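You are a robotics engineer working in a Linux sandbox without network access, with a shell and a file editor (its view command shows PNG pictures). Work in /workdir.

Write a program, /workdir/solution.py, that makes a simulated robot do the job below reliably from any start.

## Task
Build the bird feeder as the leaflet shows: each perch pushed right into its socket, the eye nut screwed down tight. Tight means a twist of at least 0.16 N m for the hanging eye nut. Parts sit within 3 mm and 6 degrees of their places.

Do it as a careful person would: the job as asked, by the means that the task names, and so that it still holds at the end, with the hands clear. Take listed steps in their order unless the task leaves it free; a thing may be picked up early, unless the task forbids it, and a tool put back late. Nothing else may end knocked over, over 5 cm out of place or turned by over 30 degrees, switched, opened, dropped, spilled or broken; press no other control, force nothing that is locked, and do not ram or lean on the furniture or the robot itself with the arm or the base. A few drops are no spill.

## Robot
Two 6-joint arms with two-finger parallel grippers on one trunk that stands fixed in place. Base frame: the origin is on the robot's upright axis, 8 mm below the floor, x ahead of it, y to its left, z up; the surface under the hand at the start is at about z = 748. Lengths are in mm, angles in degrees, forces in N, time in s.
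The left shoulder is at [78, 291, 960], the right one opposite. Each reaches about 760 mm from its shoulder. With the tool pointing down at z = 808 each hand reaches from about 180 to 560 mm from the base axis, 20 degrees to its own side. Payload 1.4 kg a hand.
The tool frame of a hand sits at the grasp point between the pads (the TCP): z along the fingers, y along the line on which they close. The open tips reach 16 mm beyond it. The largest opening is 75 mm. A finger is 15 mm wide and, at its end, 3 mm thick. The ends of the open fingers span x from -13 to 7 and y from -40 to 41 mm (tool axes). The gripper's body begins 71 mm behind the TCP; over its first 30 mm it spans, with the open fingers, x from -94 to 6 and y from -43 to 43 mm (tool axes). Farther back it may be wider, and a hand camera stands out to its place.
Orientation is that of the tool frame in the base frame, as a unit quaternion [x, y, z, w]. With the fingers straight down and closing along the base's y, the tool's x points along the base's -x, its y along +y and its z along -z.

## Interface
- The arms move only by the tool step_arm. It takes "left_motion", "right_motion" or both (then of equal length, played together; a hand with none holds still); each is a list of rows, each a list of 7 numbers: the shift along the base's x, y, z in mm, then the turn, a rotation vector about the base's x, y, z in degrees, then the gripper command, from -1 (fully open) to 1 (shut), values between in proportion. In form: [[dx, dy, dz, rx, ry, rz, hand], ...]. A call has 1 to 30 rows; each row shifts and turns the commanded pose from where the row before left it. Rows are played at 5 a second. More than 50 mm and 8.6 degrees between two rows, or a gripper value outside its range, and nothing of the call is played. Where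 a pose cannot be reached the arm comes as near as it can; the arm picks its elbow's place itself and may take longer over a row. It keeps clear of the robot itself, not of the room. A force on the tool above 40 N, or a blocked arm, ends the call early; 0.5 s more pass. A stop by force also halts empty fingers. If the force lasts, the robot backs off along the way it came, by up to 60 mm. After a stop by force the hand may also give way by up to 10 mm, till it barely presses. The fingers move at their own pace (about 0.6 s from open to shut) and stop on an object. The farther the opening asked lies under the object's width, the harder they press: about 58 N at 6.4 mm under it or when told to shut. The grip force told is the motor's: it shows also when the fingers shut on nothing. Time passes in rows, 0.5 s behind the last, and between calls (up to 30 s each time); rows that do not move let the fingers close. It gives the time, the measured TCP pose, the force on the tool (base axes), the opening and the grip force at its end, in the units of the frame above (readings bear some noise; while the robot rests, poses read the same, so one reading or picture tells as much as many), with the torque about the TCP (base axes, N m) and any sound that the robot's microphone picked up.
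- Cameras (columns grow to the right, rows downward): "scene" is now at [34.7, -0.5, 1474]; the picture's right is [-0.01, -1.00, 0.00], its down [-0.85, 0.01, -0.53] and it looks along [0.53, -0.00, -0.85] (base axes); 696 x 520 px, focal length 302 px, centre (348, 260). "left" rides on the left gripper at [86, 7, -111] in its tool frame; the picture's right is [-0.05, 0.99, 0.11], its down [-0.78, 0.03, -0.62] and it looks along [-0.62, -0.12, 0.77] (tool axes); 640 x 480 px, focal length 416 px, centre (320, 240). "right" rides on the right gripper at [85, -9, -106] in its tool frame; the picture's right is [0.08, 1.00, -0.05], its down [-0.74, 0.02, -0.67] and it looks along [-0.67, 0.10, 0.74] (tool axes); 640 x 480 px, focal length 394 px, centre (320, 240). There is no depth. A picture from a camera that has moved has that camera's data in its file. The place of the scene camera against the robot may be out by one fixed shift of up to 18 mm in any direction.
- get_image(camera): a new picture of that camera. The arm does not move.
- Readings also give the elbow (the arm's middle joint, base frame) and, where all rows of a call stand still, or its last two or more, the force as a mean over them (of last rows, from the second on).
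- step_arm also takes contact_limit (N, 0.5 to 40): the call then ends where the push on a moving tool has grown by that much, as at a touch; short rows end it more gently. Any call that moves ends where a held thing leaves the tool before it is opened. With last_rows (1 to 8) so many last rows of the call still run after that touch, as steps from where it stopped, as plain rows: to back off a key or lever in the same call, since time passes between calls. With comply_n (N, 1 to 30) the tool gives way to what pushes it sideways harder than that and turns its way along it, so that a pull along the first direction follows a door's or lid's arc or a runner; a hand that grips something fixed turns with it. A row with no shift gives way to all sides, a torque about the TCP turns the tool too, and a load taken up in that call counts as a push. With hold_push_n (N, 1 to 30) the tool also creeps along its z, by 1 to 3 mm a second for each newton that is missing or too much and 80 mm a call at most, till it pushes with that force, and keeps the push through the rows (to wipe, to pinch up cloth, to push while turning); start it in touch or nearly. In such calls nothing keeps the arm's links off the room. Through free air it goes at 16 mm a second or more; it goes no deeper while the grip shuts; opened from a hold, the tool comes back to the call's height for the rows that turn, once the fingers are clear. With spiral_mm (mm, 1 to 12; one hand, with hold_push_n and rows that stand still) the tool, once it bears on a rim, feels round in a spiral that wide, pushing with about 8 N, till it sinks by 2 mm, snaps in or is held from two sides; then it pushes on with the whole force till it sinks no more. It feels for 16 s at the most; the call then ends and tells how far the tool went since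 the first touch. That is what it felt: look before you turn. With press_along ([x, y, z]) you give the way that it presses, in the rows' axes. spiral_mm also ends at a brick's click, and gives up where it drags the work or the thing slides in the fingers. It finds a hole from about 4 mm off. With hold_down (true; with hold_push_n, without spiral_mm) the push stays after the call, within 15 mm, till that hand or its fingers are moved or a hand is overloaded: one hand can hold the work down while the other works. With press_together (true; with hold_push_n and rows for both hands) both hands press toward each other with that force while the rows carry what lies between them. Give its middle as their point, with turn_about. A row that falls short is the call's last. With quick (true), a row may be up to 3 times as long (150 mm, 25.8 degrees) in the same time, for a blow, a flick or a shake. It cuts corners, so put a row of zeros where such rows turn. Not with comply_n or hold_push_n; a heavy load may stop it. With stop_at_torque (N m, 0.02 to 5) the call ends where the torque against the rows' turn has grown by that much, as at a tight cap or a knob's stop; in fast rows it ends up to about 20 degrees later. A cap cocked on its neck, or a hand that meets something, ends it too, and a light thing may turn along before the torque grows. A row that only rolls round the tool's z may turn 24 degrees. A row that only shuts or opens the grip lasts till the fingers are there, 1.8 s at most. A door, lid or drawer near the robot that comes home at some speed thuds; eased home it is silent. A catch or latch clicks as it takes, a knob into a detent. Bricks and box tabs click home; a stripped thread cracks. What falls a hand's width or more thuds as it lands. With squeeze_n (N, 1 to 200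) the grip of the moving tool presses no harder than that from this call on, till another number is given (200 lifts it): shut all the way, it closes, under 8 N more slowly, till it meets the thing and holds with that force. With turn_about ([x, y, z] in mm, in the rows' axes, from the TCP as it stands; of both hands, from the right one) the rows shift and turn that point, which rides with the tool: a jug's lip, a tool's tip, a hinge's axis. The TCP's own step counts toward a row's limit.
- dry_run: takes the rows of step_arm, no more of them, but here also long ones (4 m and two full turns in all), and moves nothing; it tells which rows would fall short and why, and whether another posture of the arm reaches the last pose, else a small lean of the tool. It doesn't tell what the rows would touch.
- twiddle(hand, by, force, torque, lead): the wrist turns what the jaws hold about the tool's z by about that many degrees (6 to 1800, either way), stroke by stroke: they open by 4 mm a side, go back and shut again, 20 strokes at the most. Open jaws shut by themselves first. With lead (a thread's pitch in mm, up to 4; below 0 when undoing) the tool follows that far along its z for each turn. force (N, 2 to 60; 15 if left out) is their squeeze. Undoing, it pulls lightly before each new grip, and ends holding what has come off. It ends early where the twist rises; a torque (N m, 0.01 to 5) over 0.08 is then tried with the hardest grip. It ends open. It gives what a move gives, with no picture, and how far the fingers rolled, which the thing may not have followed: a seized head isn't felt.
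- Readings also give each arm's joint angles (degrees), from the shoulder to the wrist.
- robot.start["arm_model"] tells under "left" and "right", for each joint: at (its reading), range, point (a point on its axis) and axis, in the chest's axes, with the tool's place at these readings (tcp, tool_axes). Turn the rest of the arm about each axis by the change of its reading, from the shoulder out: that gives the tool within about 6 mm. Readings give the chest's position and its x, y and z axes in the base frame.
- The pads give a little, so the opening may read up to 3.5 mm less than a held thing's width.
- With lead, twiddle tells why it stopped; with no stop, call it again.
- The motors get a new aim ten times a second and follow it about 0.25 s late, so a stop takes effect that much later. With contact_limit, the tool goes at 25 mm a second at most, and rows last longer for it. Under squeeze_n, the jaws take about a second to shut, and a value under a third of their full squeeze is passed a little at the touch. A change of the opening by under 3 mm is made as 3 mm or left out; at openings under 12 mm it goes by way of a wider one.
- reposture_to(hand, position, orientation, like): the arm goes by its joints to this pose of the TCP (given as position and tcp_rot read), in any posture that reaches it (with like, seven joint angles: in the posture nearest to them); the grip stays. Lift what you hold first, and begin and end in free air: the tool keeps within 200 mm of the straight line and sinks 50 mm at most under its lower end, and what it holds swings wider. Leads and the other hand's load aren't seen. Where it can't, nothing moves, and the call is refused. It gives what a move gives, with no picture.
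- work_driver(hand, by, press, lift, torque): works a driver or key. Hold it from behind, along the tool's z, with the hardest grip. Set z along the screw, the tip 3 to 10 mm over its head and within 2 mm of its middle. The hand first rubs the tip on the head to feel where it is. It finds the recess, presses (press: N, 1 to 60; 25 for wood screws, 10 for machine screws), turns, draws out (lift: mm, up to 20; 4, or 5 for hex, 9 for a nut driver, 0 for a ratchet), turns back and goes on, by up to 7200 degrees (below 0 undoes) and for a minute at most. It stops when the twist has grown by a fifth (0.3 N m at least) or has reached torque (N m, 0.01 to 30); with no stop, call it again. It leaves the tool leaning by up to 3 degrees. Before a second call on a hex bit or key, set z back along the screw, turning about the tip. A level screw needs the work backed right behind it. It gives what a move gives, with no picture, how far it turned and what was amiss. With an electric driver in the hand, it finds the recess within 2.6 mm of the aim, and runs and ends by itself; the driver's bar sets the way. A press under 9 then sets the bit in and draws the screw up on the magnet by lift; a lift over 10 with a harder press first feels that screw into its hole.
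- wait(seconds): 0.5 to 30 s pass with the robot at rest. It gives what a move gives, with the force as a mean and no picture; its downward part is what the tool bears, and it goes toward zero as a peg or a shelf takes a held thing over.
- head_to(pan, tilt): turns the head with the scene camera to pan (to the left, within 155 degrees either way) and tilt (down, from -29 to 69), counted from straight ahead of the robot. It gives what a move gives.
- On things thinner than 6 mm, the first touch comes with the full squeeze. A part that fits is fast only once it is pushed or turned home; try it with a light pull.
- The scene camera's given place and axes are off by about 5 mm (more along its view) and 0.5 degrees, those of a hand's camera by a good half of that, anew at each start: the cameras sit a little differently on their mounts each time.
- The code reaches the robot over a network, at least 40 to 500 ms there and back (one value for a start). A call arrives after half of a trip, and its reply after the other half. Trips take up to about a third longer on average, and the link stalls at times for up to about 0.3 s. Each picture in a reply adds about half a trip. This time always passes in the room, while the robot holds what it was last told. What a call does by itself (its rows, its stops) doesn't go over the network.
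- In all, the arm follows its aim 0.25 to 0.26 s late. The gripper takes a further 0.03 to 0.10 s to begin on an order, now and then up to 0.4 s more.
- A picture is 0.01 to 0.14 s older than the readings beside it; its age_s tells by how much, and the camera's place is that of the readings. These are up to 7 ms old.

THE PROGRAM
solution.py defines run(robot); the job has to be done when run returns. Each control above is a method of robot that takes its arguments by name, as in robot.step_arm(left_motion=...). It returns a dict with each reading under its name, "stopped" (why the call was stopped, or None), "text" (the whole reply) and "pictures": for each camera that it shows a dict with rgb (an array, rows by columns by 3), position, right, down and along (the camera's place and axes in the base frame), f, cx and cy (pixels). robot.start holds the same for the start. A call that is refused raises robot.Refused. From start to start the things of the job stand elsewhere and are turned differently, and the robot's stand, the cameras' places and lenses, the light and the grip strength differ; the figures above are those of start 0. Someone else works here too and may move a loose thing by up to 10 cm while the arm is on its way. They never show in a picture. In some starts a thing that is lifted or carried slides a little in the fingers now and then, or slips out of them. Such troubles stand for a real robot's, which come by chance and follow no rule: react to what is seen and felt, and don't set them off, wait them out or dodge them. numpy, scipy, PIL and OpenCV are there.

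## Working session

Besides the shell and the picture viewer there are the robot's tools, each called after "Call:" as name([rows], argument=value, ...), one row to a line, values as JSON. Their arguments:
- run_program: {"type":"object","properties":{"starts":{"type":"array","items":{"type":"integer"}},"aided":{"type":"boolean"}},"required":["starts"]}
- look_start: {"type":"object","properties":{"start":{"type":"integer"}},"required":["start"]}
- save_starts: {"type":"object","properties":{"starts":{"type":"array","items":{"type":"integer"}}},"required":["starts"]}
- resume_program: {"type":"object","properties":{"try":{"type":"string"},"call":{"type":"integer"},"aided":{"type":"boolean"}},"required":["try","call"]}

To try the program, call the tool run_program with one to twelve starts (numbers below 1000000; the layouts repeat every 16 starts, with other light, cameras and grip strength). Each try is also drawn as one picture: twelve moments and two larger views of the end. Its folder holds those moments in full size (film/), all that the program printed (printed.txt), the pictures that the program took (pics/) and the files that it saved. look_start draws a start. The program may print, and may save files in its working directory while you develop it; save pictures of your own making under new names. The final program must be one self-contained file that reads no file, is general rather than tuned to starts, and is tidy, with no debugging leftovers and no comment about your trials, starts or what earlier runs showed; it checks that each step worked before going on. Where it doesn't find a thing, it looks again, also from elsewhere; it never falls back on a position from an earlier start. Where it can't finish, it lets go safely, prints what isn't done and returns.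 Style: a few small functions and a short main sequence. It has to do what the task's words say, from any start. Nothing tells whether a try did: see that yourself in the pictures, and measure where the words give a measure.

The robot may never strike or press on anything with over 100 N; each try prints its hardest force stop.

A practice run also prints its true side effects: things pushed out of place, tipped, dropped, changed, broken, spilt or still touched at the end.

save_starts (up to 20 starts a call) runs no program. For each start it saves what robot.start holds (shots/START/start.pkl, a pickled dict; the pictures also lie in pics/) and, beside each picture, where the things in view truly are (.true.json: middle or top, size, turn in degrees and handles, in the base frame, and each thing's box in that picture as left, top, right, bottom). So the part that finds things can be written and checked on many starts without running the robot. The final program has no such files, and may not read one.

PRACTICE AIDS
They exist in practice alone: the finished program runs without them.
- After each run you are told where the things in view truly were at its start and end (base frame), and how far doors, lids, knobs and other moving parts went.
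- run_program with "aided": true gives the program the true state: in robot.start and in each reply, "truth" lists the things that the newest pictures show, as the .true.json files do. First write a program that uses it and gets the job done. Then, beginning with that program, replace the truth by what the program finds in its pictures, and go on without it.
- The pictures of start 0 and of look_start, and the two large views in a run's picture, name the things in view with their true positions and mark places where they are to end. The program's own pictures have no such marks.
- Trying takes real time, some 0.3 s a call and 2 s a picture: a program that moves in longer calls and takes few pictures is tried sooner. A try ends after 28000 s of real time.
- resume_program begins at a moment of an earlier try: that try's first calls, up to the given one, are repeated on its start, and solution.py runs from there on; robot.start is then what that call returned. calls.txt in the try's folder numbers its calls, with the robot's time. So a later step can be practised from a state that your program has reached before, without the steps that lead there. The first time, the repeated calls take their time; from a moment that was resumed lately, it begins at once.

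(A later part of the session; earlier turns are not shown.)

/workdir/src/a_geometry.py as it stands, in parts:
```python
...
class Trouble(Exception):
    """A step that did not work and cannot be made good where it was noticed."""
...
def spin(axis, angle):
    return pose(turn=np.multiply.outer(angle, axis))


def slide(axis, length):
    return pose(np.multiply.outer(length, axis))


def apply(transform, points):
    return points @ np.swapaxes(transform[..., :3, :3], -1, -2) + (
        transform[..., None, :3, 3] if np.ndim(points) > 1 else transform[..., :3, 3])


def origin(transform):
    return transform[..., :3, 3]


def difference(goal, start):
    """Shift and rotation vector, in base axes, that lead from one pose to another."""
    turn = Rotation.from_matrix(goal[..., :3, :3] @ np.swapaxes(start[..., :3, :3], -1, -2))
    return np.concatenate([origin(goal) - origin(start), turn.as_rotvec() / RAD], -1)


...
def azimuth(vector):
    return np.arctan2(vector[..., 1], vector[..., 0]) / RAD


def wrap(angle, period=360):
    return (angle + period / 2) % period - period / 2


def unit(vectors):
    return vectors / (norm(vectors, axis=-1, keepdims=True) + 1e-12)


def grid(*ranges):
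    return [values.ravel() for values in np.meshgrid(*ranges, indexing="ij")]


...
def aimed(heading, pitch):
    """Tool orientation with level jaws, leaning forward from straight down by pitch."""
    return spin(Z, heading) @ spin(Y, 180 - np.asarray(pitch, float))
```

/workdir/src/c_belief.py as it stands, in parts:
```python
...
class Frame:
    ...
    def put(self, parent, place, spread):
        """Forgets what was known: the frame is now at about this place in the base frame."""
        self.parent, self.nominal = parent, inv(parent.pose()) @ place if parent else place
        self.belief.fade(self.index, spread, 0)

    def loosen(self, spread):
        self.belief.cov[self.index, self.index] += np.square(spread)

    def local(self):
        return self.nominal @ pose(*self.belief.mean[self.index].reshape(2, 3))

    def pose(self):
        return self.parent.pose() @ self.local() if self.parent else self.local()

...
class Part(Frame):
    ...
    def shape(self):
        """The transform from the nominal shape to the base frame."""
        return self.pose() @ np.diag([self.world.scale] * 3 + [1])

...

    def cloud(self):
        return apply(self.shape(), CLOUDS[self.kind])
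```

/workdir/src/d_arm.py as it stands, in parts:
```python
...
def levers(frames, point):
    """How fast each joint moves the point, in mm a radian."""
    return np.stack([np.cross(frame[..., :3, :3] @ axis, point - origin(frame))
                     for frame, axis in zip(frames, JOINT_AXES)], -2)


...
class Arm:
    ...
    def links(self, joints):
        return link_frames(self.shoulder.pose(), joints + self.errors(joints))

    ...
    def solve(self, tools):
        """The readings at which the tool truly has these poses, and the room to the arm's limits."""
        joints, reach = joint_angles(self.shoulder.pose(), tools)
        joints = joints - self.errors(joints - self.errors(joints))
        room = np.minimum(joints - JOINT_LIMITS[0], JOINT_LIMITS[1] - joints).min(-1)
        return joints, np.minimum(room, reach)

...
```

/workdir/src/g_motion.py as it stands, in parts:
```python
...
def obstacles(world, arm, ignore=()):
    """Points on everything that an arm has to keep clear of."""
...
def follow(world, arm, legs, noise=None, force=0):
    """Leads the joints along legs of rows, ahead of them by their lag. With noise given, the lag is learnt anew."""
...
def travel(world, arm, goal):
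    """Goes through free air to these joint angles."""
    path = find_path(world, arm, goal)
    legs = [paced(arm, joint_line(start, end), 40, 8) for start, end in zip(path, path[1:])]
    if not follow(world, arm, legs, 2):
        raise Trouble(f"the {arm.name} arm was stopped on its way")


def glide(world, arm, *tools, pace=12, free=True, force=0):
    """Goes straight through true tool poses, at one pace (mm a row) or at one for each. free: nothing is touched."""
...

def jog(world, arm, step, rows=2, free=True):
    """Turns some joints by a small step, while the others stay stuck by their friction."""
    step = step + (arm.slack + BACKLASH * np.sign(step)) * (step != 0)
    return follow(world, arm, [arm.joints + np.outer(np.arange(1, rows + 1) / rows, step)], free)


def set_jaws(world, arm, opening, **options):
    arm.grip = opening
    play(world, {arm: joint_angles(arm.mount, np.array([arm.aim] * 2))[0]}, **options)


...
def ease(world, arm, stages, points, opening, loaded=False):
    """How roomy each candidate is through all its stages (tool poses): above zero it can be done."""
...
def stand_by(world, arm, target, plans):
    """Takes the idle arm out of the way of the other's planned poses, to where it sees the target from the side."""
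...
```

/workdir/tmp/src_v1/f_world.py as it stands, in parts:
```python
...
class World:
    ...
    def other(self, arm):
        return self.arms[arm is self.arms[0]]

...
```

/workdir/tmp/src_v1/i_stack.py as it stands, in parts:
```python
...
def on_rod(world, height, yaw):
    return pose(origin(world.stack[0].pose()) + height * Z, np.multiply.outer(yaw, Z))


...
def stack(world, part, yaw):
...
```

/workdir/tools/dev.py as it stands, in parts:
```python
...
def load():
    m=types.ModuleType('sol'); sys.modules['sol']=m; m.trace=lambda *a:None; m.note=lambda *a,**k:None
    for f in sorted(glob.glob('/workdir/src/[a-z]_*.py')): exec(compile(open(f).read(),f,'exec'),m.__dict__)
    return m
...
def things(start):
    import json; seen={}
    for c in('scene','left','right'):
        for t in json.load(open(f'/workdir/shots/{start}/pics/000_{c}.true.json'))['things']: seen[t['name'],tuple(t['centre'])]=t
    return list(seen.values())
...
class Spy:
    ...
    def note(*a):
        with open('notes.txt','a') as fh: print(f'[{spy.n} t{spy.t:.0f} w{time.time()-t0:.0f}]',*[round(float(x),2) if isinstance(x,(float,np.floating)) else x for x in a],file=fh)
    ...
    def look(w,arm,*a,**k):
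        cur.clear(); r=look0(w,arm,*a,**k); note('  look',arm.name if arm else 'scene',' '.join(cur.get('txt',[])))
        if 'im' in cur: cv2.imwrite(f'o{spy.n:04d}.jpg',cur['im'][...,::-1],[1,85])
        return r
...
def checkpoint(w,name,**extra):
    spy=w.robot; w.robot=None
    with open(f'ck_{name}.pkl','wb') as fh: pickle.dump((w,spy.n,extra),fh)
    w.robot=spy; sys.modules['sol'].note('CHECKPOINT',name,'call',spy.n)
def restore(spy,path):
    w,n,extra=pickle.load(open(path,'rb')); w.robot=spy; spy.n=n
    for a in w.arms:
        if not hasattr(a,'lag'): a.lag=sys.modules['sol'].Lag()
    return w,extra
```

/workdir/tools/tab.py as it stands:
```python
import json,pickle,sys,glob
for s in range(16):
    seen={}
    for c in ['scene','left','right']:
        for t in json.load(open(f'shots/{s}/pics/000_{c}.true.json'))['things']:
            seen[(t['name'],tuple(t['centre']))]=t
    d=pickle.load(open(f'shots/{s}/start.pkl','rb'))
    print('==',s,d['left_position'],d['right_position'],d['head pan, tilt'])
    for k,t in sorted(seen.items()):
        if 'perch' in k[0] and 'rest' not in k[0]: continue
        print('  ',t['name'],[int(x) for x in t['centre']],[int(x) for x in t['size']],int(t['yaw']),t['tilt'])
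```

```bash
cd /workdir; cat solution.py; cat tools/dev.py; cat exp.py; cat tools/mock.py; cat tools/ov.py; cat tools/plot.py; python tools/tab.py; ls runs; ls runs/019_start3 | head -30
```

```text
import sys; sys.dont_write_bytecode=True; sys.path.insert(0,'/workdir/tools')
def run(robot):
    import dev; S=dev.load(); ns=S.__dict__; ns['dev']=dev
    exec(compile(open('/workdir/exp.py').read(),'/workdir/exp.py','exec'),ns)
    try: ns['experiment'](dev.rig(S,robot))
    except Exception:
        import traceback; S.note(traceback.format_exc()); print(traceback.format_exc()[-600:])
"""development loader: executes src/*.py into one module 'sol' (picklable)"""
import sys,glob,types,pickle,os
def source(upto='z'):
    return ''.join(open(f).read() for f in sorted(glob.glob('/workdir/src/[a-z]_*.py')) if os.path.basename(f)[0]<=upto)
def load():
    m=types.ModuleType('sol'); sys.modules['sol']=m; m.trace=lambda *a:None; m.note=lambda *a,**k:None
    for f in sorted(glob.glob('/workdir/src/[a-z]_*.py')): exec(compile(open(f).read(),f,'exec'),m.__dict__)
    return m
KIND={'feeder base':'base','seed cone':'cone','port ring':'ring','seed tube':'tube','tube lid':'lid','rain roof':'roof','wooden perch':'perch','hanging eye nut':'nut'}
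ORDER=['base','roof','ring','lid','cone','tube','nut','perch']
def things(start):
    import json; seen={}
    for c in('scene','left','right'):
        for t in json.load(open(f'/workdir/shots/{start}/pics/000_{c}.true.json'))['things']: seen[t['name'],tuple(t['centre'])]=t
    return list(seen.values())
def seed(S,w,th,noise=0,sig=3):
    import numpy as np
    base=[t for t in th if t['name']=='feeder base'][0]; s=base['size'][2]/247; z0=base['foot_top_z'][0]; dz=w.level-z0
    for k in ORDER:
        for t in th:
            if KIND.get(t['name'])!=k: continue
            c=np.array(t['centre'],float)+[*w.rng.normal(size=2)*noise,dz]; sp=[sig,sig,.05,.02,.02,0]
            T=S.pose([*c[:2],w.level],(0,0,t['yaw']))
            if k=='ring': sp[5]=5
            if k=='perch': T=S.pose(c,(0,0,t['yaw'])); sp=[sig,sig,1.5,0,.5,4]
            if k=='nut': T=S.pose(c,(0,0,t['yaw']))@S.spin(S.X,106)@S.slide(S.Z,-22*s); sp=[sig,1,sig,3,6,3]
            w.parts.append(S.Part(w,k,T,sp))
def overlay(S,view,part,rows,im=None,k=2):
    import cv2,numpy as np
    if im is None:
        im=view.rgb.copy(); e=cv2.morphologyEx(np.isfinite(view.robot_depth).astype(np.uint8),cv2.MORPH_GRADIENT,np.ones((2,2),np.uint8)); im[e>0]=(255,128,0)
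        im=cv2.resize(im,None,fx=k,fy=k,interpolation=cv2.INTER_CUBIC)
    if part is not None and len(rows):
        px,n,_=view.outline(part,rows); d,t=view.match(px,n,2)
        for u,a,b in zip(px,d,t): cv2.circle(im,tuple(np.rint((u+.5)*k-.5).astype(int)),1,(0,255,255) if abs(a)<1 and b>.3 else (255,0,255),-1)
    return im
class Spy:
    """wraps the robot: numbers calls, logs replies"""
    def __init__(s,robot,n0=0): s.r=robot; s.start=robot.start; s.Refused=robot.Refused; s.n=n0; s.last=robot.start; s.t=0; s.truth={}
    def __getattr__(s,name):
        def f(**k):
            r=getattr(s.r,name)(**k); s.n+=1
            if 'left_position' in r: s.last=r; s.t=r.get('t',0)
            s.any=r
            with open('log.pkl','ab') as fh: pickle.dump((s.n,name,k,{a:(b if a!='pictures' else {c:{x:y for x,y in p.items() if x!='rgb'} for c,p in b.items()}) for a,b in r.items()}),fh)
            return r
        return f
def rig(S,robot,draw=True):
    import numpy as np,cv2,time
    np.set_printoptions(suppress=True,linewidth=200,precision=2)
    spy=Spy(robot); t0=time.time()
    def note(*a):
        with open('notes.txt','a') as fh: print(f'[{spy.n} t{spy.t:.0f} w{time.time()-t0:.0f}]',*[round(float(x),2) if isinstance(x,(float,np.floating)) else x for x in a],file=fh)
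    cur={}
    def trace(view,part,rows,share,sur):
        cur.setdefault('txt',[]).append(f'{part.kind}:{share:.2f}/{sur:.0f}')
        if draw: cur['im']=overlay(S,view,part,rows,cur.get('im'))
    look0=S.look
    def look(w,arm,*a,**k):
        cur.clear(); r=look0(w,arm,*a,**k); note('  look',arm.name if arm else 'scene',' '.join(cur.get('txt',[])))
        if 'im' in cur: cv2.imwrite(f'o{spy.n:04d}.jpg',cur['im'][...,::-1],[1,85])
        return r
    S.note,S.trace,S.look=note,trace,look
    return spy
def checkpoint(w,name,**extra):
    spy=w.robot; w.robot=None
    with open(f'ck_{name}.pkl','wb') as fh: pickle.dump((w,spy.n,extra),fh)
    w.robot=spy; sys.modules['sol'].note('CHECKPOINT',name,'call',spy.n)
def restore(spy,path):
    w,n,extra=pickle.load(open(path,'rb')); w.robot=spy; spy.n=n
    for a in w.arms:
        if not hasattr(a,'lag'): a.lag=sys.modules['sol'].Lag()
    return w,extra
def experiment(robot):
    w,ex=dev.restore(robot,'/workdir/runs/019_start3/ck_one.pkl')
    L,R=w.arms; base,cone,ring=w.stack; s=w.scale; end=1 if ring.pose()[1,0]<0 else -1
    perch=w.all('perch')[1]
    T0=ring.pose()@spin(Z,0 if end<0 else 180); C=pose(apply(T0,np.array((0,0,SOCKET_HEIGHT*s))),azimuth(T0[:3,0])*Z); way=C[:3,0]
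    goals={R:C@pose((-76*s,0,-7.5))@aimed(0,42)@pose(-TIP), L:C@spin(Z,180)@pose((-44*s,0,-8))@aimed(0,45)@pose(-TIP)}
    for a,op in ((R,26),(L,34)):
        a.grip=op; travel(w,a,a.solve(backed(goals[a],50))[0]); look(w,a,[base,ring,perch]); glide(w,a,backed(goals[a],20),goals[a],pace=(10,4))
        note(difference(goals[a],a.pose()))
    for a in (R,L): set_jaws(w,a,0,squeeze_n=58); note(a.opening)
    q={a:a.joints for a in (L,R)}; F0=0; gap0=(origin(L.pose())-origin(R.pose()))@way
    for F in (4,8,12,16,20,25,12,0,-2,-4,-6,0):
        Fs=np.linspace(F0,F,5)[1:]; F0=F
        cmd={a:np.array([q[a]+a.lag.predict(q[a],np.zeros(6))+yielding(q[a],f*way*(1 if a is R else -1)) for f in Fs]) for a in (L,R)}
        ok=play(w,cmd); r=robot.last
        note(F,ok,'closer',gap0-(origin(L.pose())-origin(R.pose()))@way,'L',difference(L.pose(),L.links(q[L])[-1]),'R',difference(R.pose(),R.links(q[R])[-1]),r['left_contact_force'],r['right_contact_force'],r['left_grip_width'],r['right_grip_width'],[(k,v) for k,v in r.items() if 'sound' in k or 'hear' in k])
        if not ok: break
        if F==0:
            base.loosen((3,3,0,0,0,0)); ring.loosen((.1,.1,.1,.3,.3,2)); perch.loosen((3,.2,.2,0,.5,.5)); look(w,R,[base,ring,perch]); look(w,L,[base,ring,perch]); note('perch in ring',origin(inv(ring.pose())@perch.pose())/s)
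            if gap0-(origin(L.pose())-origin(R.pose()))@way>-99 and not ex.get('d'): ex['d']=1; q={a:a.joints for a in (L,R)}
    for a,op in ((R,26),(L,34)): set_jaws(w,a,op); glide(w,a,backed(a.pose(),70))
    base.loosen((3,3,0,0,0,0)); perch.loosen((3,.2,.2,0,.5,.5)); look(w,R,[base,ring,perch]); look(w,L,[base,ring,perch]); note('perch in ring',origin(inv(ring.pose())@perch.pose())/s)
    R.grip=75
    for d in (260,170):
        j,h,_,e=viewpoints(w,R,np.array([790,-75,795]),(d,),(15,),obstacles(w,R)); travel(w,R,j[abs(h-10).argmin()]); w.view(R)
"""kinematic stand-in for the robot; python tools/mock.py [start] runs exp.py against it"""
import sys,pickle,os,numpy as np; sys.path.insert(0,'/workdir/tools')
import dev
from scipy.spatial.transform import Rotation
class Mock:
    class Refused(Exception): pass
    def __init__(s,S,start): s.S=S; s.start=pickle.load(open(f'/workdir/shots/{start}/start.pkl','rb')); s.w=None; s.t=0; s.q={}
    def reply(s):
        r=dict(s.start,t=s.t,stopped=None,text='t',pictures={})
        for a in s.w.arms:
            T=s.S.link_frames(a.mount,s.q.get(a.name,a.joints))[-1]; r[a.name+'_position']=T[:3,3].tolist(); r[a.name+'_tcp_rot']=Rotation.from_matrix(T[:3,:3]).as_quat().tolist(); r[a.name+'_grip_width']=a.grip if a.grip>0 else s.width(a)
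        return r
    def width(s,a):
        p=a.load or min(s.w.parts,key=lambda p:np.linalg.norm(p.cloud()-a.pose()[:3,3],axis=1).min())
        return dict(base=6,perch=7,nut=19,cone=14,ring=57,tube=57,lid=17,roof=22)[p.kind]
    def step_arm(s,**k):
        S=s.S
        for a in s.w.arms:
            rows=k.get(a.name+'_motion')
            if not rows: continue
            rows=np.array(rows); assert len(rows)<=30 and np.linalg.norm(rows[:,:3],axis=1).max()<50 and np.linalg.norm(rows[:,3:6],axis=1).max()<8.6
            T=s.aims.setdefault(a.name,a.aim); q=s.q.get(a.name,a.joints)
            for row in rows:
                T=S.nudged(T,row[:6]); c=S.joint_angles(a.mount,T)[0]
                q=np.clip(q,c-a.lag.predict(q,np.ones(6)),c-a.lag.predict(q,-np.ones(6)))
            s.aims[a.name]=T; s.q[a.name]=q
        s.t+=len(k.get('left_motion') or k['right_motion'])*.2+.7; return s.reply()
    aims=None
    def wait(s,**k): return s.reply()
    def head_to(s,**k): return s.reply()
    def get_image(s,camera):
        p=dict(s.start['pictures'][camera]); s.t+=.3
        for a in s.w.arms:
            if a.name==camera:
                T=s.S.link_frames(a.mount,a.joints)[-1]@a.camera_mount; p.update(position=T[:3,3],right=T[:3,0],down=T[:3,1],along=T[:3,2])
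        return dict(s.reply(),pictures={camera:p})
def setup(start,quiet=False):
    S=dev.load(); m=Mock(S,start); m.aims={}; S.dev=dev
    call=S.World.call; view=S.World.view
    def c(w,*a,**k): m.w=w; return call(w,*a,**k)
    def v(w,*a,**k): m.w=w; return view(w,*a,**k)
    S.World.call,S.World.view=c,v; S.fit=lambda *a,**k:True
    os.makedirs('/workdir/tmp/mock',exist_ok=True); os.chdir('/workdir/tmp/mock')
    for f in ('notes.txt','log.pkl'):
        if os.path.exists(f): os.remove(f)
    return S,m
if __name__=='__main__':
    S,m=setup(int(sys.argv[1]) if len(sys.argv)>1 else 3)
    dev.checkpoint=lambda *a,**k:None
    exec(compile(open('/workdir/exp.py').read(),'/workdir/exp.py','exec'),S.__dict__)
    try: S.experiment(dev.rig(S,m,False))
    finally: print(''.join(l[:170].rstrip()+'\n' for l in open('notes.txt').readlines() if 'look' not in l)[-int(os.environ.get('N',1500)):])
import sys; sys.path.insert(0,'/workdir/tools'); from mont import mont
from PIL import Image, ImageDraw
import numpy as np,glob,argparse
a=argparse.ArgumentParser(); a.add_argument('run'); a.add_argument('n',nargs='+',type=int); a.add_argument('-k',default='240,260,1040,960'); a.add_argument('-s',type=float,default=.75); a.add_argument('-c',type=int,default=3); a.add_argument('-raw',action='store_true'); a=a.parse_args()
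d=glob.glob(f'/workdir/runs/{a.run}*')[0]; ims=[]
for n in a.n:
    f=f'{d}/o{n:04d}.jpg'
    if a.raw or not glob.glob(f):
        f=glob.glob(f'{d}/pics/{n:03d}_*.png')[0]; im=Image.open(f).convert('RGB'); im=im.resize((im.width*2,im.height*2),Image.BICUBIC)
    else: im=Image.open(f)
    if im.width==1280: im=im.rotate(180)
    im=im.crop(tuple(map(int,a.k.split(',')))); im=im.resize((int(im.width*a.s),int(im.height*a.s)),Image.LANCZOS); ImageDraw.Draw(im).text((4,4),str(n),fill=(255,0,255),font_size=20); ims.append(np.array(im))
mont(ims,'/workdir/tmp/m.png',a.c)
import numpy as np,cv2
COL=[(0,0,200),(200,0,0),(0,140,0),(0,140,220),(160,0,160),(0,0,0)]
def panel(series,title='',W=600,H=300,dots=True,lines=True):
    im=np.full((H,W,3),255,np.uint8); xs=np.concatenate([s[0] for s in series]); ys=np.concatenate([s[1] for s in series])
    x0,x1,y0,y1=xs.min(),xs.max()+1e-9,ys.min(),ys.max()+1e-9
    f=lambda x,y:np.c_[40+(np.asarray(x)-x0)/(x1-x0)*(W-50),H-20-(np.asarray(y)-y0)/(y1-y0)*(H-40)].round().astype(np.int32)
    def ticks(a,b):
        st=10**np.floor(np.log10((b-a)/3)); st*=[m for m in (1,2,5,10) if (b-a)/st/m<9][0]; return np.arange(np.ceil(a/st)*st,b,st)
    for t in ticks(y0,y1): p=f([x0,x1],[t,t]); cv2.line(im,tuple(p[0]),tuple(p[1]),(220,)*3); cv2.putText(im,f'{t:.3g}' if abs(t)>1e-9 else '0',(0,p[0][1]+4),0,.4,(0,0,0))
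    for t in ticks(x0,x1): p=f([t,t],[y0,y1]); cv2.line(im,tuple(p[0]),tuple(p[1]),(220,)*3); cv2.putText(im,f'{t:.4g}' if abs(t)>1e-9 else '0',(p[0][0]-8,H-5),0,.4,(0,0,0))
    for s,c in zip(series,COL*3):
        p=f(*s)
        if lines: cv2.polylines(im,[p],False,c,1,cv2.LINE_AA)
        if dots:
            for q in p: cv2.circle(im,tuple(q),2,c,-1)
    cv2.putText(im,title,(45,14),0,.5,(0,0,0)); return im
def sheet(ims,cols,path='/workdir/tmp/m.png'):
    while len(ims)%cols: ims.append(ims[0]*0+255)
    cv2.imwrite(path,np.vstack([np.hstack(ims[i:i+cols]) for i in range(0,len(ims),cols)]))
== 0 [296.3, 153.7, 971.9] [311.7, -119.5, 971.7] [-0.4, 57.7]
   feeder base [489, 36, 872] [140, 140, 247] -95 0
   hanging eye nut [365, -301, 756] [34, 20, 44] 71 106
   perch rest [297, -85, 756] [55, 159, 16] -129 0
   port ring [655, 134, 777] [96, 57, 58] 169 0
   port ring [740, 235, 777] [96, 57, 58] 173 0
   rain roof [444, -171, 766] [118, 118, 36] -118 0
   seed cone [506, 286, 766] [38, 38, 35] -88 0
   seed tube [401, 169, 773] [57, 57, 50] -105 0
   seed tube [605, 255, 773] [57, 57, 50] -61 0
   tube lid [260, -266, 760] [56, 56, 24] -158 0
== 1 [306.3, 130.5, 997.7] [314.6, -108.8, 967.2] [-18.9, 61.2]
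   feeder base [434, 95, 861] [134, 134, 236] -92 0
   hanging eye nut [493, -286, 750] [32, 19, 42] 129 106
   perch rest [353, -208, 750] [60, 158, 15] -128 0
   port ring [677, 252, 770] [92, 54, 55] 76 0
   port ring [755, 127, 770] [92, 54, 55] 33 0
   rain roof [537, -166, 760] [113, 113, 34] -12 0
   seed cone [541, 338, 759] [36, 36, 33] 156 0
   seed tube [554, -6, 767] [54, 54, 48] -105 0
   seed tube [661, 49, 767] [54, 54, 48] 75 0
   tube lid [248, -391, 754] [54, 54, 23] -1 0
== 2 [302.0, 141.0, 963.8] [303.4, -138.5, 963.2] [9.0, 53.0]
   feeder base [492, 113, 861] [138, 138, 244] 3 0
   hanging eye nut [574, -158, 747] [33, 20, 44] -18 106
   perch rest [483, -28, 747] [57, 152, 14] -81 0
   port ring [544, 505, 768] [95, 56, 57] 66 0
   port ring [575, 369, 768] [95, 56, 57] -57 0
   rain roof [638, -26, 757] [116, 116, 36] -87 0
   seed cone [430, 407, 757] [37, 37, 35] -165 0
   seed tube [367, 202, 764] [56, 56, 49] -98 0
   seed tube [563, -261, 764] [56, 56, 49] -146 0
   tube lid [471, 269, 751] [55, 55, 24] 9 0
== 3 [315.3, 299.7, 972.8] [298.3, -404.4, 971.8] [2.9, 48.3]
   feeder base [528, 56, 877] [146, 146, 258] 102 0
   hanging eye nut [601, -124, 756] [35, 21, 46] -21 106
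   perch rest [471, -128, 755] [64, 156, 14] -93 0
   port ring [490, 419, 778] [100, 59, 61] 49 0
   port ring [538, 329, 778] [100, 59, 61] 7 0
   rain roof [435, -279, 767] [123, 123, 38] 172 0
   seed cone [348, 401, 766] [40, 40, 37] 148 0
   seed tube [445, 526, 774] [59, 59, 52] -17 0
   seed tube [483, 235, 774] [59, 59, 52] 26 0
   tube lid [607, -241, 760] [59, 59, 25] -165 0
== 4 [293.6, 262.3, 964.9] [292.6, -413.2, 984.2] [5.7, 51.0]
   feeder base [366, 108, 860] [134, 134, 237] 155 0
   hanging eye nut [498, -200, 749] [32, 19, 42] 50 106
   perch rest [347, -93, 750] [62, 161, 16] -90 0
   port ring [401, 233, 770] [92, 55, 56] 10 0
   port ring [543, 163, 770] [92, 55, 56] -8 0
   rain roof [551, -13, 759] [113, 113, 35] 153 0
   seed cone [290, 362, 759] [36, 36, 34] -154 0
   seed tube [378, 466, 766] [55, 55, 48] -98 0
   seed tube [410, 338, 766] [55, 55, 48] -41 0
   tube lid [334, -221, 753] [54, 54, 23] -171 0
== 5 [264.8, 70.4, 1007.2] [329.7, -216.3, 994.6] [-12.5, 49.4]
   feeder base [456, -102, 863] [145, 145, 255] 160 0
   hanging eye nut [508, -394, 744] [35, 21, 46] -52 106
   perch rest [425, -242, 744] [61, 143, 16] -97 0
   port ring [641, 149, 766] [99, 59, 60] -70 0
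   port ring [702, -70, 766] [99, 59, 60] 54 0
   rain roof [621, -209, 755] [121, 121, 37] -7 0
   seed cone [420, 133, 754] [39, 39, 36] -34 0
   seed tube [454, 275, 762] [59, 59, 52] -53 0
   seed tube [577, 6, 762] [59, 59, 52] 85 0
   tube lid [640, -408, 748] [58, 58, 25] -140 0
== 6 [319.3, 234.1, 988.0] [270.6, -40.4, 967.7] [13.6, 56.1]
   feeder base [468, 106, 863] [135, 135, 238] -19 0
   hanging eye nut [706, -214, 752] [32, 19, 43] -15 106
   perch rest [424, -159, 752] [63, 152, 15] -97 0
   port ring [494, 347, 772] [92, 55, 56] -8 0
   port ring [569, 298, 772] [92, 55, 56] -104 0
   rain roof [588, -110, 761] [113, 113, 35] -44 0
   seed cone [470, 240, 761] [36, 36, 34] 110 0
   seed tube [371, 282, 768] [55, 55, 48] 53 0
   seed tube [388, 447, 768] [55, 55, 48] 16 0
   tube lid [482, -275, 756] [54, 54, 23] -40 0
== 7 [266.5, 56.0, 985.6] [285.7, -271.2, 993.6] [-1.1, 56.1]
   feeder base [504, -155, 858] [134, 134, 237] -117 0
   hanging eye nut [380, -392, 747] [32, 19, 42] 102 106
   perch rest [385, -297, 748] [64, 141, 16] -103 0
   port ring [480, 239, 768] [92, 55, 56] -62 0
   port ring [686, 81, 768] [92, 55, 56] 63 0
   rain roof [583, -313, 757] [113, 113, 35] 179 0
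   seed cone [341, -185, 756] [36, 36, 34] -103 0
   seed tube [487, 60, 764] [55, 55, 48] 119 0
   seed tube [692, -189, 764] [55, 55, 48] 159 0
   tube lid [536, -495, 751] [54, 54, 23] 65 0
== 8 [307.6, 123.1, 998.9] [255.0, -471.6, 971.5] [3.9, 60.6]
   feeder base [534, -105, 878] [147, 147, 259] -14 0
   hanging eye nut [432, -337, 757] [35, 21, 46] 95 106
   perch rest [376, -239, 756] [58, 142, 15] -104 0
   port ring [477, 95, 779] [101, 60, 61] -38 0
   port ring [523, 262, 779] [101, 60, 61] 159 0
   rain roof [562, -343, 767] [123, 123, 38] -88 0
   seed cone [387, 74, 767] [40, 40, 37] -107 0
   seed tube [477, 389, 775] [60, 60, 52] -90 0
   seed tube [725, 28, 775] [60, 60, 52] 140 0
   tube lid [321, -405, 761] [59, 59, 25] -110 0
== 9 [267.3, 453.8, 1027.0] [256.7, -471.7, 969.9] [-4.3, 52.3]
   feeder base [607, -66, 869] [138, 138, 244] 177 0
   hanging eye nut [461, -367, 755] [33, 20, 44] -15 106
   perch rest [413, -233, 754] [65, 156, 14] -94 0
   port ring [586, 106, 776] [95, 56, 57] 92 0
   port ring [651, 257, 776] [95, 56, 57] -111 0
   rain roof [583, -257, 765] [116, 116, 36] -98 0
   seed cone [458, 197, 764] [37, 37, 35] 119 0
   seed tube [425, 69, 772] [56, 56, 49] 18 0
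   seed tube [493, 344, 772] [56, 56, 49] 63 0
   tube lid [439, -128, 759] [55, 55, 24] 166 0
== 10 [325.3, 225.3, 974.1] [288.8, -421.2, 995.3] [12.0, 51.7]
   feeder base [495, 115, 867] [134, 134, 236] 114 0
   hanging eye nut [684, -336, 757] [32, 19, 42] -176 106
   perch rest [454, -31, 756] [64, 146, 14] -75 0
   port ring [429, 323, 777] [92, 54, 55] 169 0
   port ring [686, 51, 777] [92, 54, 55] 51 0
   rain roof [691, -199, 766] [112, 112, 34] -82 0
   seed cone [356, 462, 766] [36, 36, 33] -29 0
   seed tube [486, 415, 773] [54, 54, 48] -74 0
   seed tube [612, 316, 773] [54, 54, 48] -169 0
   tube lid [414, -273, 761] [53, 53, 23] 38 0
== 11 [337.4, 205.8, 955.0] [321.5, -83.4, 955.4] [4.7, 53.6]
   feeder base [592, 36, 853] [139, 139, 245] -116 0
   hanging eye nut [440, -309, 739] [33, 20, 44] -7 106
   perch rest [417, -116, 739] [64, 145, 16] -79 0
   port ring [468, 162, 759] [95, 56, 57] -27 0
   port ring [509, 246, 759] [95, 56, 57] -24 0
   rain roof [605, -208, 749] [117, 117, 36] -137 0
   seed cone [345, -221, 748] [38, 38, 35] 104 0
   seed tube [401, 297, 755] [56, 56, 50] -80 0
   seed tube [438, 425, 755] [56, 56, 50] -137 0
   tube lid [682, 179, 743] [55, 55, 24] -58 0
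== 12 [272.8, 452.9, 968.3] [254.5, -474.4, 1011.2] [8.7, 58.0]
   feeder base [472, -67, 874] [146, 146, 257] -117 0
   hanging eye nut [546, -346, 754] [35, 21, 46] -6 106
   perch rest [483, -198, 752] [59, 140, 14] -86 0
   port ring [467, 163, 776] [100, 59, 60] 177 0
   port ring [626, 244, 776] [100, 59, 60] -101 0
   rain roof [757, -324, 764] [123, 123, 38] -11 0
   seed cone [639, 38, 764] [39, 39, 36] -149 0
   seed tube [512, 351, 771] [59, 59, 52] -175 0
   seed tube [637, 409, 771] [59, 59, 52] 160 0
   tube lid [653, -122, 758] [58, 58, 25] -39 0
== 13 [314.9, 106.3, 975.3] [290.6, -161.4, 1000.2] [-1.5, 57.5]
   feeder base [470, 15, 878] [146, 146, 257] 103 0
   hanging eye nut [437, -359, 758] [35, 21, 46] 177 106
   perch rest [303, -179, 757] [61, 157, 14] -87 0
   port ring [372, 245, 780] [100, 59, 60] -33 0
   port ring [572, 351, 780] [100, 59, 60] -27 0
   rain roof [492, -191, 768] [123, 123, 38] 112 0
   seed cone [560, 193, 768] [39, 39, 36] 27 0
   seed tube [317, 134, 776] [59, 59, 52] 29 0
   seed tube [482, 410, 776] [59, 59, 52] 68 0
   tube lid [308, -381, 762] [58, 58, 25] -28 0
== 14 [292.6, 405.7, 968.5] [316.3, -347.8, 963.6] [35.2, 53.4]
   feeder base [490, 263, 867] [139, 139, 246] -67 0
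   hanging eye nut [583, -87, 752] [34, 20, 44] 167 106
   perch rest [365, -3, 752] [57, 149, 15] -71 0
   port ring [292, 247, 773] [95, 57, 58] -77 0
   port ring [461, 500, 773] [95, 57, 58] -22 0
   rain roof [556, 93, 762] [117, 117, 36] 3 0
   seed cone [475, -114, 762] [38, 38, 35] 105 0
   seed tube [297, 604, 769] [57, 57, 50] -28 0
   seed tube [370, 437, 769] [57, 57, 50] 140 0
   tube lid [262, 469, 756] [56, 56, 24] 97 0
== 15 [289.3, 268.7, 1012.7] [311.8, -361.2, 967.2] [24.7, 60.4]
   feeder base [578, 270, 875] [147, 147, 259] 103 0
   hanging eye nut [578, 49, 753] [35, 21, 46] 168 106
   perch rest [428, 51, 753] [62, 149, 16] -50 0
   port ring [420, 440, 775] [101, 60, 61] 159 0
   port ring [459, 575, 775] [101, 60, 61] 44 0
   rain roof [471, -133, 764] [124, 124, 38] 51 0
   seed cone [288, 269, 763] [40, 40, 37] -51 0
   seed tube [265, 435, 771] [60, 60, 53] 163 0
   seed tube [417, 234, 771] [60, 60, 53] -5 0
   tube lid [271, 569, 758] [59, 59, 25] 4 0
002_start1
003_start3
004_start3
005_start3
006_start3
007_start10
007_start3
007_start4
008_start3
010_start3
011_start3
012_start3
013_start3
014_start3
015_start3
016_start3
017_start3
017_start4
018_start3
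019_start3
020_start3
021_start3
calls.txt
ck_engaged.pkl
ck_lined.pkl
ck_one.pkl
film
film.png
log.pkl
notes.txt
o0099.jpg
o0101.jpg
o0105.jpg
o0107.jpg
o0108.jpg
o0121.jpg
o0122.jpg
o0125.jpg
o0126.jpg
o0128.jpg
o0129.jpg
o0131.jpg
o0132.jpg
o0134.jpg
o0135.jpg
o0137.jpg
o0138.jpg
o0140.jpg
o0141.jpg
o0143.jpg
o0144.jpg
o0146.jpg
```

View /workdir/start0/pics/000_scene.png

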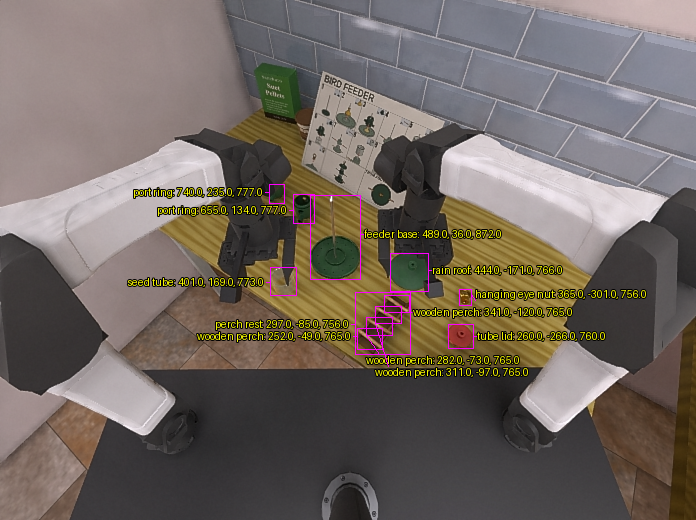

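```bash
cd /workdir; python - <<'E'
import json
d=json.load(open('shots/3/pics/000_scene.true.json'))
print({k:v for k,v in d.items() if k!='things'})
for t in d['things']: print(t)
E
tail -5 runs/013_start3/notes.txt; cat runs/013_start3/printed.txt | tail -20
```

```text
{'time_s': 0.0}
{'name': 'feeder base', 'centre': [528.0, 56.0, 877.0], 'size': [146.0, 146.0, 258.0], 'yaw': 102.0, 'tilt': 0, 'foot_top_z': [748.0, 1006.0], 'box': [312, 236, 370, 334]}
{'name': 'seed cone', 'centre': [348.0, 401.0, 766.0], 'size': [40.0, 40.0, 37.0], 'yaw': 148.0, 'tilt': 0, 'foot_top_z': [748.0, 784.0], 'box': [173, 361, 194, 381]}
{'name': 'port ring', 'centre': [538.0, 329.0, 778.0], 'size': [100.0, 59.0, 61.0], 'yaw': 7.0, 'tilt': 0, 'foot_top_z': [748.0, 808.0], 'box': [223, 280, 248, 317]}
{'name': 'wooden perch', 'centre': [415.0, -125.0, 763.0], 'size': [73.0, 8.0, 8.0], 'yaw': -93.0, 'tilt': 0, 'foot_top_z': [759.0, 767.0], 'box': [401, 345, 434, 352]}
{'name': 'wooden perch', 'centre': [452.0, -127.0, 763.0], 'size': [73.0, 8.0, 8.0], 'yaw': 87.0, 'tilt': 0, 'foot_top_z': [759.0, 767.0], 'box': [401, 331, 432, 337]}
{'name': 'seed tube', 'centre': [483.0, 235.0, 774.0], 'size': [59.0, 59.0, 52.0], 'yaw': 26.0, 'tilt': 0, 'foot_top_z': [748.0, 800.0], 'box': [252, 299, 281, 332]}
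{'name': 'port ring', 'centre': [490.0, 419.0, 778.0], 'size': [100.0, 59.0, 61.0], 'yaw': 49.0, 'tilt': 0, 'foot_top_z': [748.0, 808.0], 'box': [181, 298, 205, 326]}
{'name': 'wooden perch', 'centre': [489.0, -129.0, 763.0], 'size': [73.0, 8.0, 8.0], 'yaw': -93.0, 'tilt': 0, 'foot_top_z': [759.0, 767.0], 'box': [401, 317, 431, 323]}
{'name': 'wooden perch', 'centre': [527.0, -131.0, 763.0], 'size': [73.0, 8.0, 8.0], 'yaw': -91.0, 'tilt': 0, 'foot_top_z': [759.0, 767.0], 'box': [401, 305, 430, 310]}
{'name': 'seed tube', 'centre': [445.0, 526.0, 774.0], 'size': [59.0, 59.0, 52.0], 'yaw': -17.0, 'tilt': 0, 'foot_top_z': [748.0, 800.0], 'box': [124, 315, 156, 342]}
{'name': 'tube lid', 'centre': [607.0, -241.0, 760.0], 'size': [59.0, 59.0, 25.0], 'yaw': -165.0, 'tilt': 0, 'foot_top_z': [748.0, 773.0], 'box': [442, 275, 466, 294]}
{'name': 'rain roof', 'centre': [435.0, -279.0, 767.0], 'size': [123.0, 123.0, 38.0], 'yaw': 172.0, 'tilt': 0, 'foot_top_z': [748.0, 786.0], 'box': [454, 322, 510, 371]}
{'name': 'hanging eye nut', 'centre': [601.0, -124.0, 756.0], 'size': [35.0, 21.0, 46.0], 'yaw': -21.0, 'tilt': 106, 'foot_top_z': [740.0, 773.0], 'box': [400, 278, 418, 292]}
{'name': 'perch rest', 'centre': [471.0, -128.0, 755.0], 'size': [64.0, 156.0, 14.0], 'yaw': -93.0, 'tilt': 0, 'foot_top_z': [748.0, 762.0], 'box': [402, 300, 431, 361]}
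head pan, tilt: [2.9, 48.3]
[283 t343 w425]   look left base:0.85/0 roof:0.92/5
[284 t343 w426]   look right roof:0.95/2
[284 t343 w426] placed [ 0.07  0.02  4.13 -0.11  0.07 -0.78]
[284 t343 w426] CHECKPOINT roof call 284
```

```bash
cd /workdir; cp -r src tmp/src_v2; cat > src/h_handling.py <<'E'
# ---------------------------------------------------------------- taking and placing parts

HEADINGS = np.arange(-180, 180, 10)
# Height of the fingertips, how deep the fingers reach past the part's axis, and the width between the jaws.
GRIPS = {"cone": (20.5, 11, 15), "ring": (30, 15, 58), "tube": (28, 15, 58), "lid": (13.5, 10, 18),
         "roof": (23, 11, 23), "nut": (3.5, 8, 20), "perch": (0, 0, 8)}
IN_HAND = (2, 2, 2, 3, 3, 3)
NUDGE = (1.5, 1.5, 0, 0, 0, 0)
SQUEEZE = 25


def backed(tools, length):
    return tools @ slide(Z, -length)


def raised(tools, height):
    return slide(Z, height) @ tools


def crossing(heading, pitch, height, depth):
    """Tool poses whose fingers cross a part's z axis at this height and end so deep behind it."""
    return slide(Z, height) @ aimed(heading, pitch) @ slide(Z, depth - 16)


def grips_on(world, kind, heading, pitch):
    """Tool poses in a part's frame."""
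    height, depth, _ = GRIPS[kind]
    lowest = 0 if kind == "nut" else depth * np.cos(pitch * RAD) + 5.5 * abs(np.sin(pitch * RAD))
    return crossing(heading, pitch, height * world.scale + lowest, depth)


def carrying_grips(world, kind):
    """The grips by which a part can be carried from one place on the table to another."""
    if kind == "nut":
        grips = grips_on(world, kind, -90, np.arange(60, 156, 12))
        return np.vstack([grips, grips @ spin(Z, 180)])
    headings = HEADINGS[abs(wrap(HEADINGS, 180)) <= 60] if kind == "ring" else HEADINGS[::2]
    return grips_on(world, kind, *grid(headings, np.array([0, 20, 40, 50, 58])))


def open_width(part):
    return min(GRIPS[part.kind][2] + 20, WIDE_OPEN)


def taking_ease(world, arm, part, place, grips):
    tools, points = place @ grips, obstacles(world, arm, [part, world.other(arm)])
    return ease(world, arm, [tools, backed(tools, 70), raised(tools, 45)], points, open_width(part))


def best_grip(world, part, place, wanted):
    """Score, arm and grip for taking a part from a place. wanted gives each arm's grips and their worth."""
    best = 0, None, None
    for arm, (grips, worth) in wanted.items():
        if len(grips):
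            taking = taking_ease(world, arm, part, place, grips)
            score = np.minimum(taking, worth) + 0.1 * (taking + worth) * (np.minimum(taking, worth) > 0)
            if score.max() > best[0]:
                best = score.max(), arm, grips[score.argmax()]
    return best


def free_places(world, part, count):
    """Some poses in which the part could lie on the table, well away from everything else."""
    spots = box(np.arange(240, 700, 10), np.arange(-500, 501, 10), [0])
    others = np.vstack([other.cloud() for other in world.parts if other is not part] + [world.fixtures])
    radius = np.ptp(CLOUDS[part.kind], axis=0).max() / 2
    gaps = cKDTree(others[:, :2]).query(spots[:, :2])[0] - radius
    spots = spots[(gaps > 22) & (world.area.distance(spots) < -radius / 2)]
    level = np.diag([1., 1, 1, 1])
    level[:3, :3], level[2, 3] = part.pose()[:3, :3], origin(part.pose())[2]
    if not len(spots):
        return []
    return pose(world.rng.choice(spots, count), np.outer(world.rng.uniform(0, 360, count), Z)) @ level


def relay(world, part, rating):
    """Carries a part to the place on the table that rating likes best."""
    grips = carrying_grips(world, part.kind)
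    scores = {arm: taking_ease(world, arm, part, part.pose(), grips) for arm in world.arms}
    takers = {arm: (grips[score > 0], score[score > 0]) for arm, score in scores.items()}
    plans = []
    for place in free_places(world, part, 150):
        score, arm, grip = best_grip(world, part, place, takers)
        if score > 0:
            plans.append((min(score + 5, rating(place)), arm, grip, place))
        if sum(plan[0] > 8 for plan in plans) > 3:
            break
    score, arm, grip, place = max(plans, key=lambda plan: plan[0], default=[0] * 4)
    if score <= 0:
        raise Trouble(f"there is no way to shift the {part.kind}")
    note("relay", part.kind, score, arm.name, origin(place), azimuth(place[:3, 0]), len(plans))
    stand_by(world, world.other(arm), origin(place), [part.pose() @ grip, backed(part.pose() @ grip, 70), place @ grip, backed(place @ grip, 70)])
    grasp(world, arm, part, grip)
    travel(world, arm, arm.solve(raised(place, 45) @ inv(part.local()))[0])
    glide(world, arm, raised(place, 10) @ inv(part.local()), raised(place, -1) @ inv(part.local()), pace=(12, 3))
    release(world, arm, world.table, place, part.resting(3))
    look(world, arm)


def fetch(world, part, wanted, prepare):
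    """Gets a part into a hand by one of the wanted grips, by way of another place if need be."""
    for _ in range(3):
        score, arm, grip = best_grip(world, part, part.pose(), wanted)
        if score > 0:
            note("fetch", part.kind, score, arm.name, azimuth((part.pose() @ grip)[:3, 2]), np.arccos(-grip[2, 2]) / RAD)
            prepare(arm, grip)
            grasp(world, arm, part, grip)
            return arm
        relay(world, part, lambda place: best_grip(world, part, place, wanted)[0])
    raise Trouble(f"the {part.kind} cannot be taken the right way")


def grasp(world, arm, part, grip):
    """Takes hold of a part and lifts it; grip is the tool's pose in the part's frame."""
    def goal():
        return part.pose() @ grip

    arm.grip = open_width(part)
    travel(world, arm, arm.solve(backed(goal(), 70))[0])
    look(world, arm)
    glide(world, arm, backed(goal(), 25))
    look(world, arm, [part])
    glide(world, arm, goal(), pace=6)
    note("grasp err", difference(goal(), arm.pose()))
    set_jaws(world, arm, 0, squeeze_n=SQUEEZE)
    note("grip", arm.opening, difference(goal(), arm.pose()))
    part.put(arm, part.pose(), IN_HAND)
    arm.load = part
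    glide(world, arm, raised(arm.pose(), 45))
    found = look(world, arm, [arm.load])
    note("in hand", found[arm.load], difference(arm.load.pose(), arm.pose() @ arm.load.nominal))


def release(world, arm, parent, place, spread):
    """Lets go of the load, which is then at about this place, and backs away."""
    set_jaws(world, arm, open_width(arm.load))
    arm.load.put(parent, place, spread)
    arm.load = None
    glide(world, arm, backed(arm.pose(), 70))


def watch(world, arm, parts):
    """Looks at the work with both hands."""
    arm.load.loosen(np.array(IN_HAND) / 5)
    return [look(world, eye, parts) for eye in (arm, world.other(arm))]


def line_up(world, arm, place, lead, way, tolerance, parts):
    """Hovers until one joint alone would bring the load's lead point to where it is at place().

    Slowly moving joints stick and jump. So only the wrist corrects, and only one joint makes the last
    stretch. Gives that joint's step for each mm along way, and the gap that is left."""
    fresh = False
    for attempt in range(24):
        point = apply(arm.load.pose(), lead)
        speeds, miss = levers(arm.links(arm.joints), point) * RAD, apply(place(), lead) - point
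        joint = abs(unit(speeds[:3]) @ way).argmax()
        course, gap = speeds[joint] / (speeds[joint] @ way), miss @ way
        aside = np.eye(3) - np.outer(course, way)
        note("line up", joint, "gap", gap, aside @ miss, fresh)
        if norm(aside @ miss) > 5 or not 2.5 < gap < 11:
            glide(world, arm, slide(course, -7) @ place() @ inv(arm.load.local()), pace=6)
            fresh = False
        elif norm(aside @ miss) > tolerance * (1 + attempt / 24):
            step = np.linalg.lstsq(np.vstack([aside @ speeds[3:].T, 0.4 * np.eye(3)]), np.r_[aside @ miss, 0, 0, 0])[0]
            moving = abs(step) >= min(0.15, abs(step).max())
            jog(world, arm, np.r_[0, 0, 0, moving * np.sign(step) * np.maximum(abs(step), 0.2)])
            fresh = False
        elif fresh:
            return np.eye(6)[joint] / (speeds[joint] @ way), gap
        else:
            watch(world, arm, parts)
            fresh = True
    raise Trouble(f"the {arm.load.kind} could not be lined up")


E
python - <<'E'
import re
p='/workdir/src/c_belief.py'; s=open(p).read()
s=s.replace('''    def cloud(self):
        return apply(self.shape(), CLOUDS[self.kind])
''','''    def cloud(self):
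        return apply(self.shape(), CLOUDS[self.kind])

    def resting(self, spread):
        """The uncertainty of this part where it lies loose, for a given one along the table."""
        return {"nut": (spread, 1, spread, 3, 2 * spread, 3), "perch": (spread, spread, 1.5, 0, 0.5, 1.5 * spread),
                "ring": (spread, spread, 0.05, 0.02, 0.02, 2 * spread)}.get(self.kind, (spread, spread, 0.05, 0.02, 0.02, 0))
''')
open(p,'w').write(s)
p='/workdir/src/g_motion.py'; s=open(p).read()
s=s.replace('''def jog(world''','''def sweep(world, arm, tools, free=True, force=0):
    """Plays true tool poses, one a row."""
    return follow(world, arm, list(arm.solve(tools)[0][:, None]), free, force)


def jog(world''')
open(p,'w').write(s)
E
cat > exp.py <<'E'
class Area:
    def __init__(s,pts): s.eq=ConvexHull(pts[:,:2]).equations
    def distance(s,p): return (p[:,:2]@s.eq[:,:2].T+s.eq[:,2]).max(1)
def tr(robot,*names):
    return [(t['name'][-4:],t['centre'],t['yaw'],t['tilt']) for t in robot.any.get('truth',[]) if t['name'].split()[-1] in names]
def experiment(robot):
    w,ex=dev.restore(robot,'/workdir/runs/013_start3/ck_roof.pkl')
    L,R=w.arms; base=w.stack[0]; roof=w.stack[-1]; s=w.scale; nut=w.all('nut')[0]
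    th=dev.things(3); w.area=Area(np.array([t['centre'] for t in th]))
    rest=[t for t in th if t['name']=='perch rest'][0]
    w.fixtures=np.vstack([PLATFORM,apply(pose(rest['centre'],rest['yaw']*Z),box(np.linspace(-32,32,7),np.linspace(-78,78,15),[7]))])
    top=ROD_TOP*s
    wanted={}
    grips=grips_on(w,'nut',-90,np.array([60,68,76]))
    def stages(yaw,grip): return [on_rod(w,top+h,yaw+t)@grip for h,t in ((25,0),(0,0),(0,-45),(0,-90))]
    yaws={}
    for arm in w.arms:
        pts=obstacles(w,arm,[nut,w.other(arm)])
        sc=np.array([ease(w,arm,stages(HEADINGS,g),pts,40) for g in grips]); yaws[arm]=HEADINGS[sc.argmax(1)]; wanted[arm]=grips,sc.max(1); note(arm.name,yaws[arm],sc.max(1))
    plan={}
    def prepare(arm,grip):
        yaw=plan['yaw']=yaws[arm][abs(grips-grip).max((1,2)).argmin()]
        stand_by(w,w.other(arm),base.point(0,0,ROD_TOP),[nut.pose()@grip,backed(nut.pose()@grip,70)]+stages(yaw,grip))
    arm=fetch(w,nut,wanted,prepare); yaw=plan['yaw']
    travel(w,arm,arm.solve(on_rod(w,top+25,yaw)@inv(nut.local()))[0])
    step,gap=line_up(w,arm,lambda:on_rod(w,ROD_TOP*w.scale,yaw),0*Z,-Z,0.7,[base,roof,nut])
    dev.checkpoint(w,'lined',arm=arm.name,step=step,gap=gap,yaw=yaw)
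    note(tr(robot,'nut','base','roof','lid'))
    for d in (gap+1,2,2):
        jog(w,arm,step*d,3,False); base.loosen(np.array(NUDGE)/2); watch(w,arm,[base,roof,nut])
        note('thrust',d,origin(nut.pose())-base.point(0,0,ROD_TOP),nut.pose()[:3,2],robot.last[arm.name+'_contact_force'],tr(robot,'nut','base'),robot.last['text'][-100:])
    dev.checkpoint(w,'on',arm=arm.name,yaw=yaw)
E
python tools/mock.py 3
```

```text
[284 t0 w0] left [110 120 110] [ 9.45  9.66 10.38]
[284 t0 w0] right [170 170 170] [ 7.59  9.57 10.27]
[284 t0 w1] relay nut 5.1 right [420.   150.   755.79] -38.87 17
[284 t0 w1] stand by -50 300 20 0.7
[290 t10 w1] grasp err [-0.01  0.01  0.02  0.    0.    0.  ]
[291 t11 w1] grip 19 [-0.01  0.01  0.02  0.    0.    0.  ]
[293 t13 w1] in hand True [0. 0. 0. 0. 0. 0.]
[298 t25 w1] fetch nut 5.1 left 52.76 76.0
[298 t25 w1] stand by 40 390 20 0.52
[304 t36 w2] grasp err [ 0.07  0.07  0.1   0.04 -0.03 -0.  ]
[305 t37 w2] grip 19 [ 0.07  0.07  0.1   0.04 -0.03 -0.  ]
[307 t39 w2] in hand True [0. 0. 0. 0. 0. 0.]
[309 t47 w2] line up 1 gap 24.97 [-3.76  0.14  0.  ] False
[310 t49 w2] line up 1 gap 6.97 [ 0.2  -0.15  0.  ] False
[312 t49 w2] line up 1 gap 6.97 [ 0.2  -0.15  0.  ] True
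[312 t49 w2] []
[315 t51 w2] thrust 7.97 [-0.46  0.16 -1.03] [ 0.01 -0.01  1.  ] [-1.3, -0.4, 0.2] [] t
[318 t53 w2] thrust 2 [-0.32  0.05 -3.04] [ 0.02 -0.01  1.  ] [-1.3, -0.4, 0.2] [] t
[321 t55 w2] thrust 2 [-0.19 -0.05 -5.04] [ 0.02 -0.02  1.  ] [-1.3, -0.4, 0.2] [] t
```

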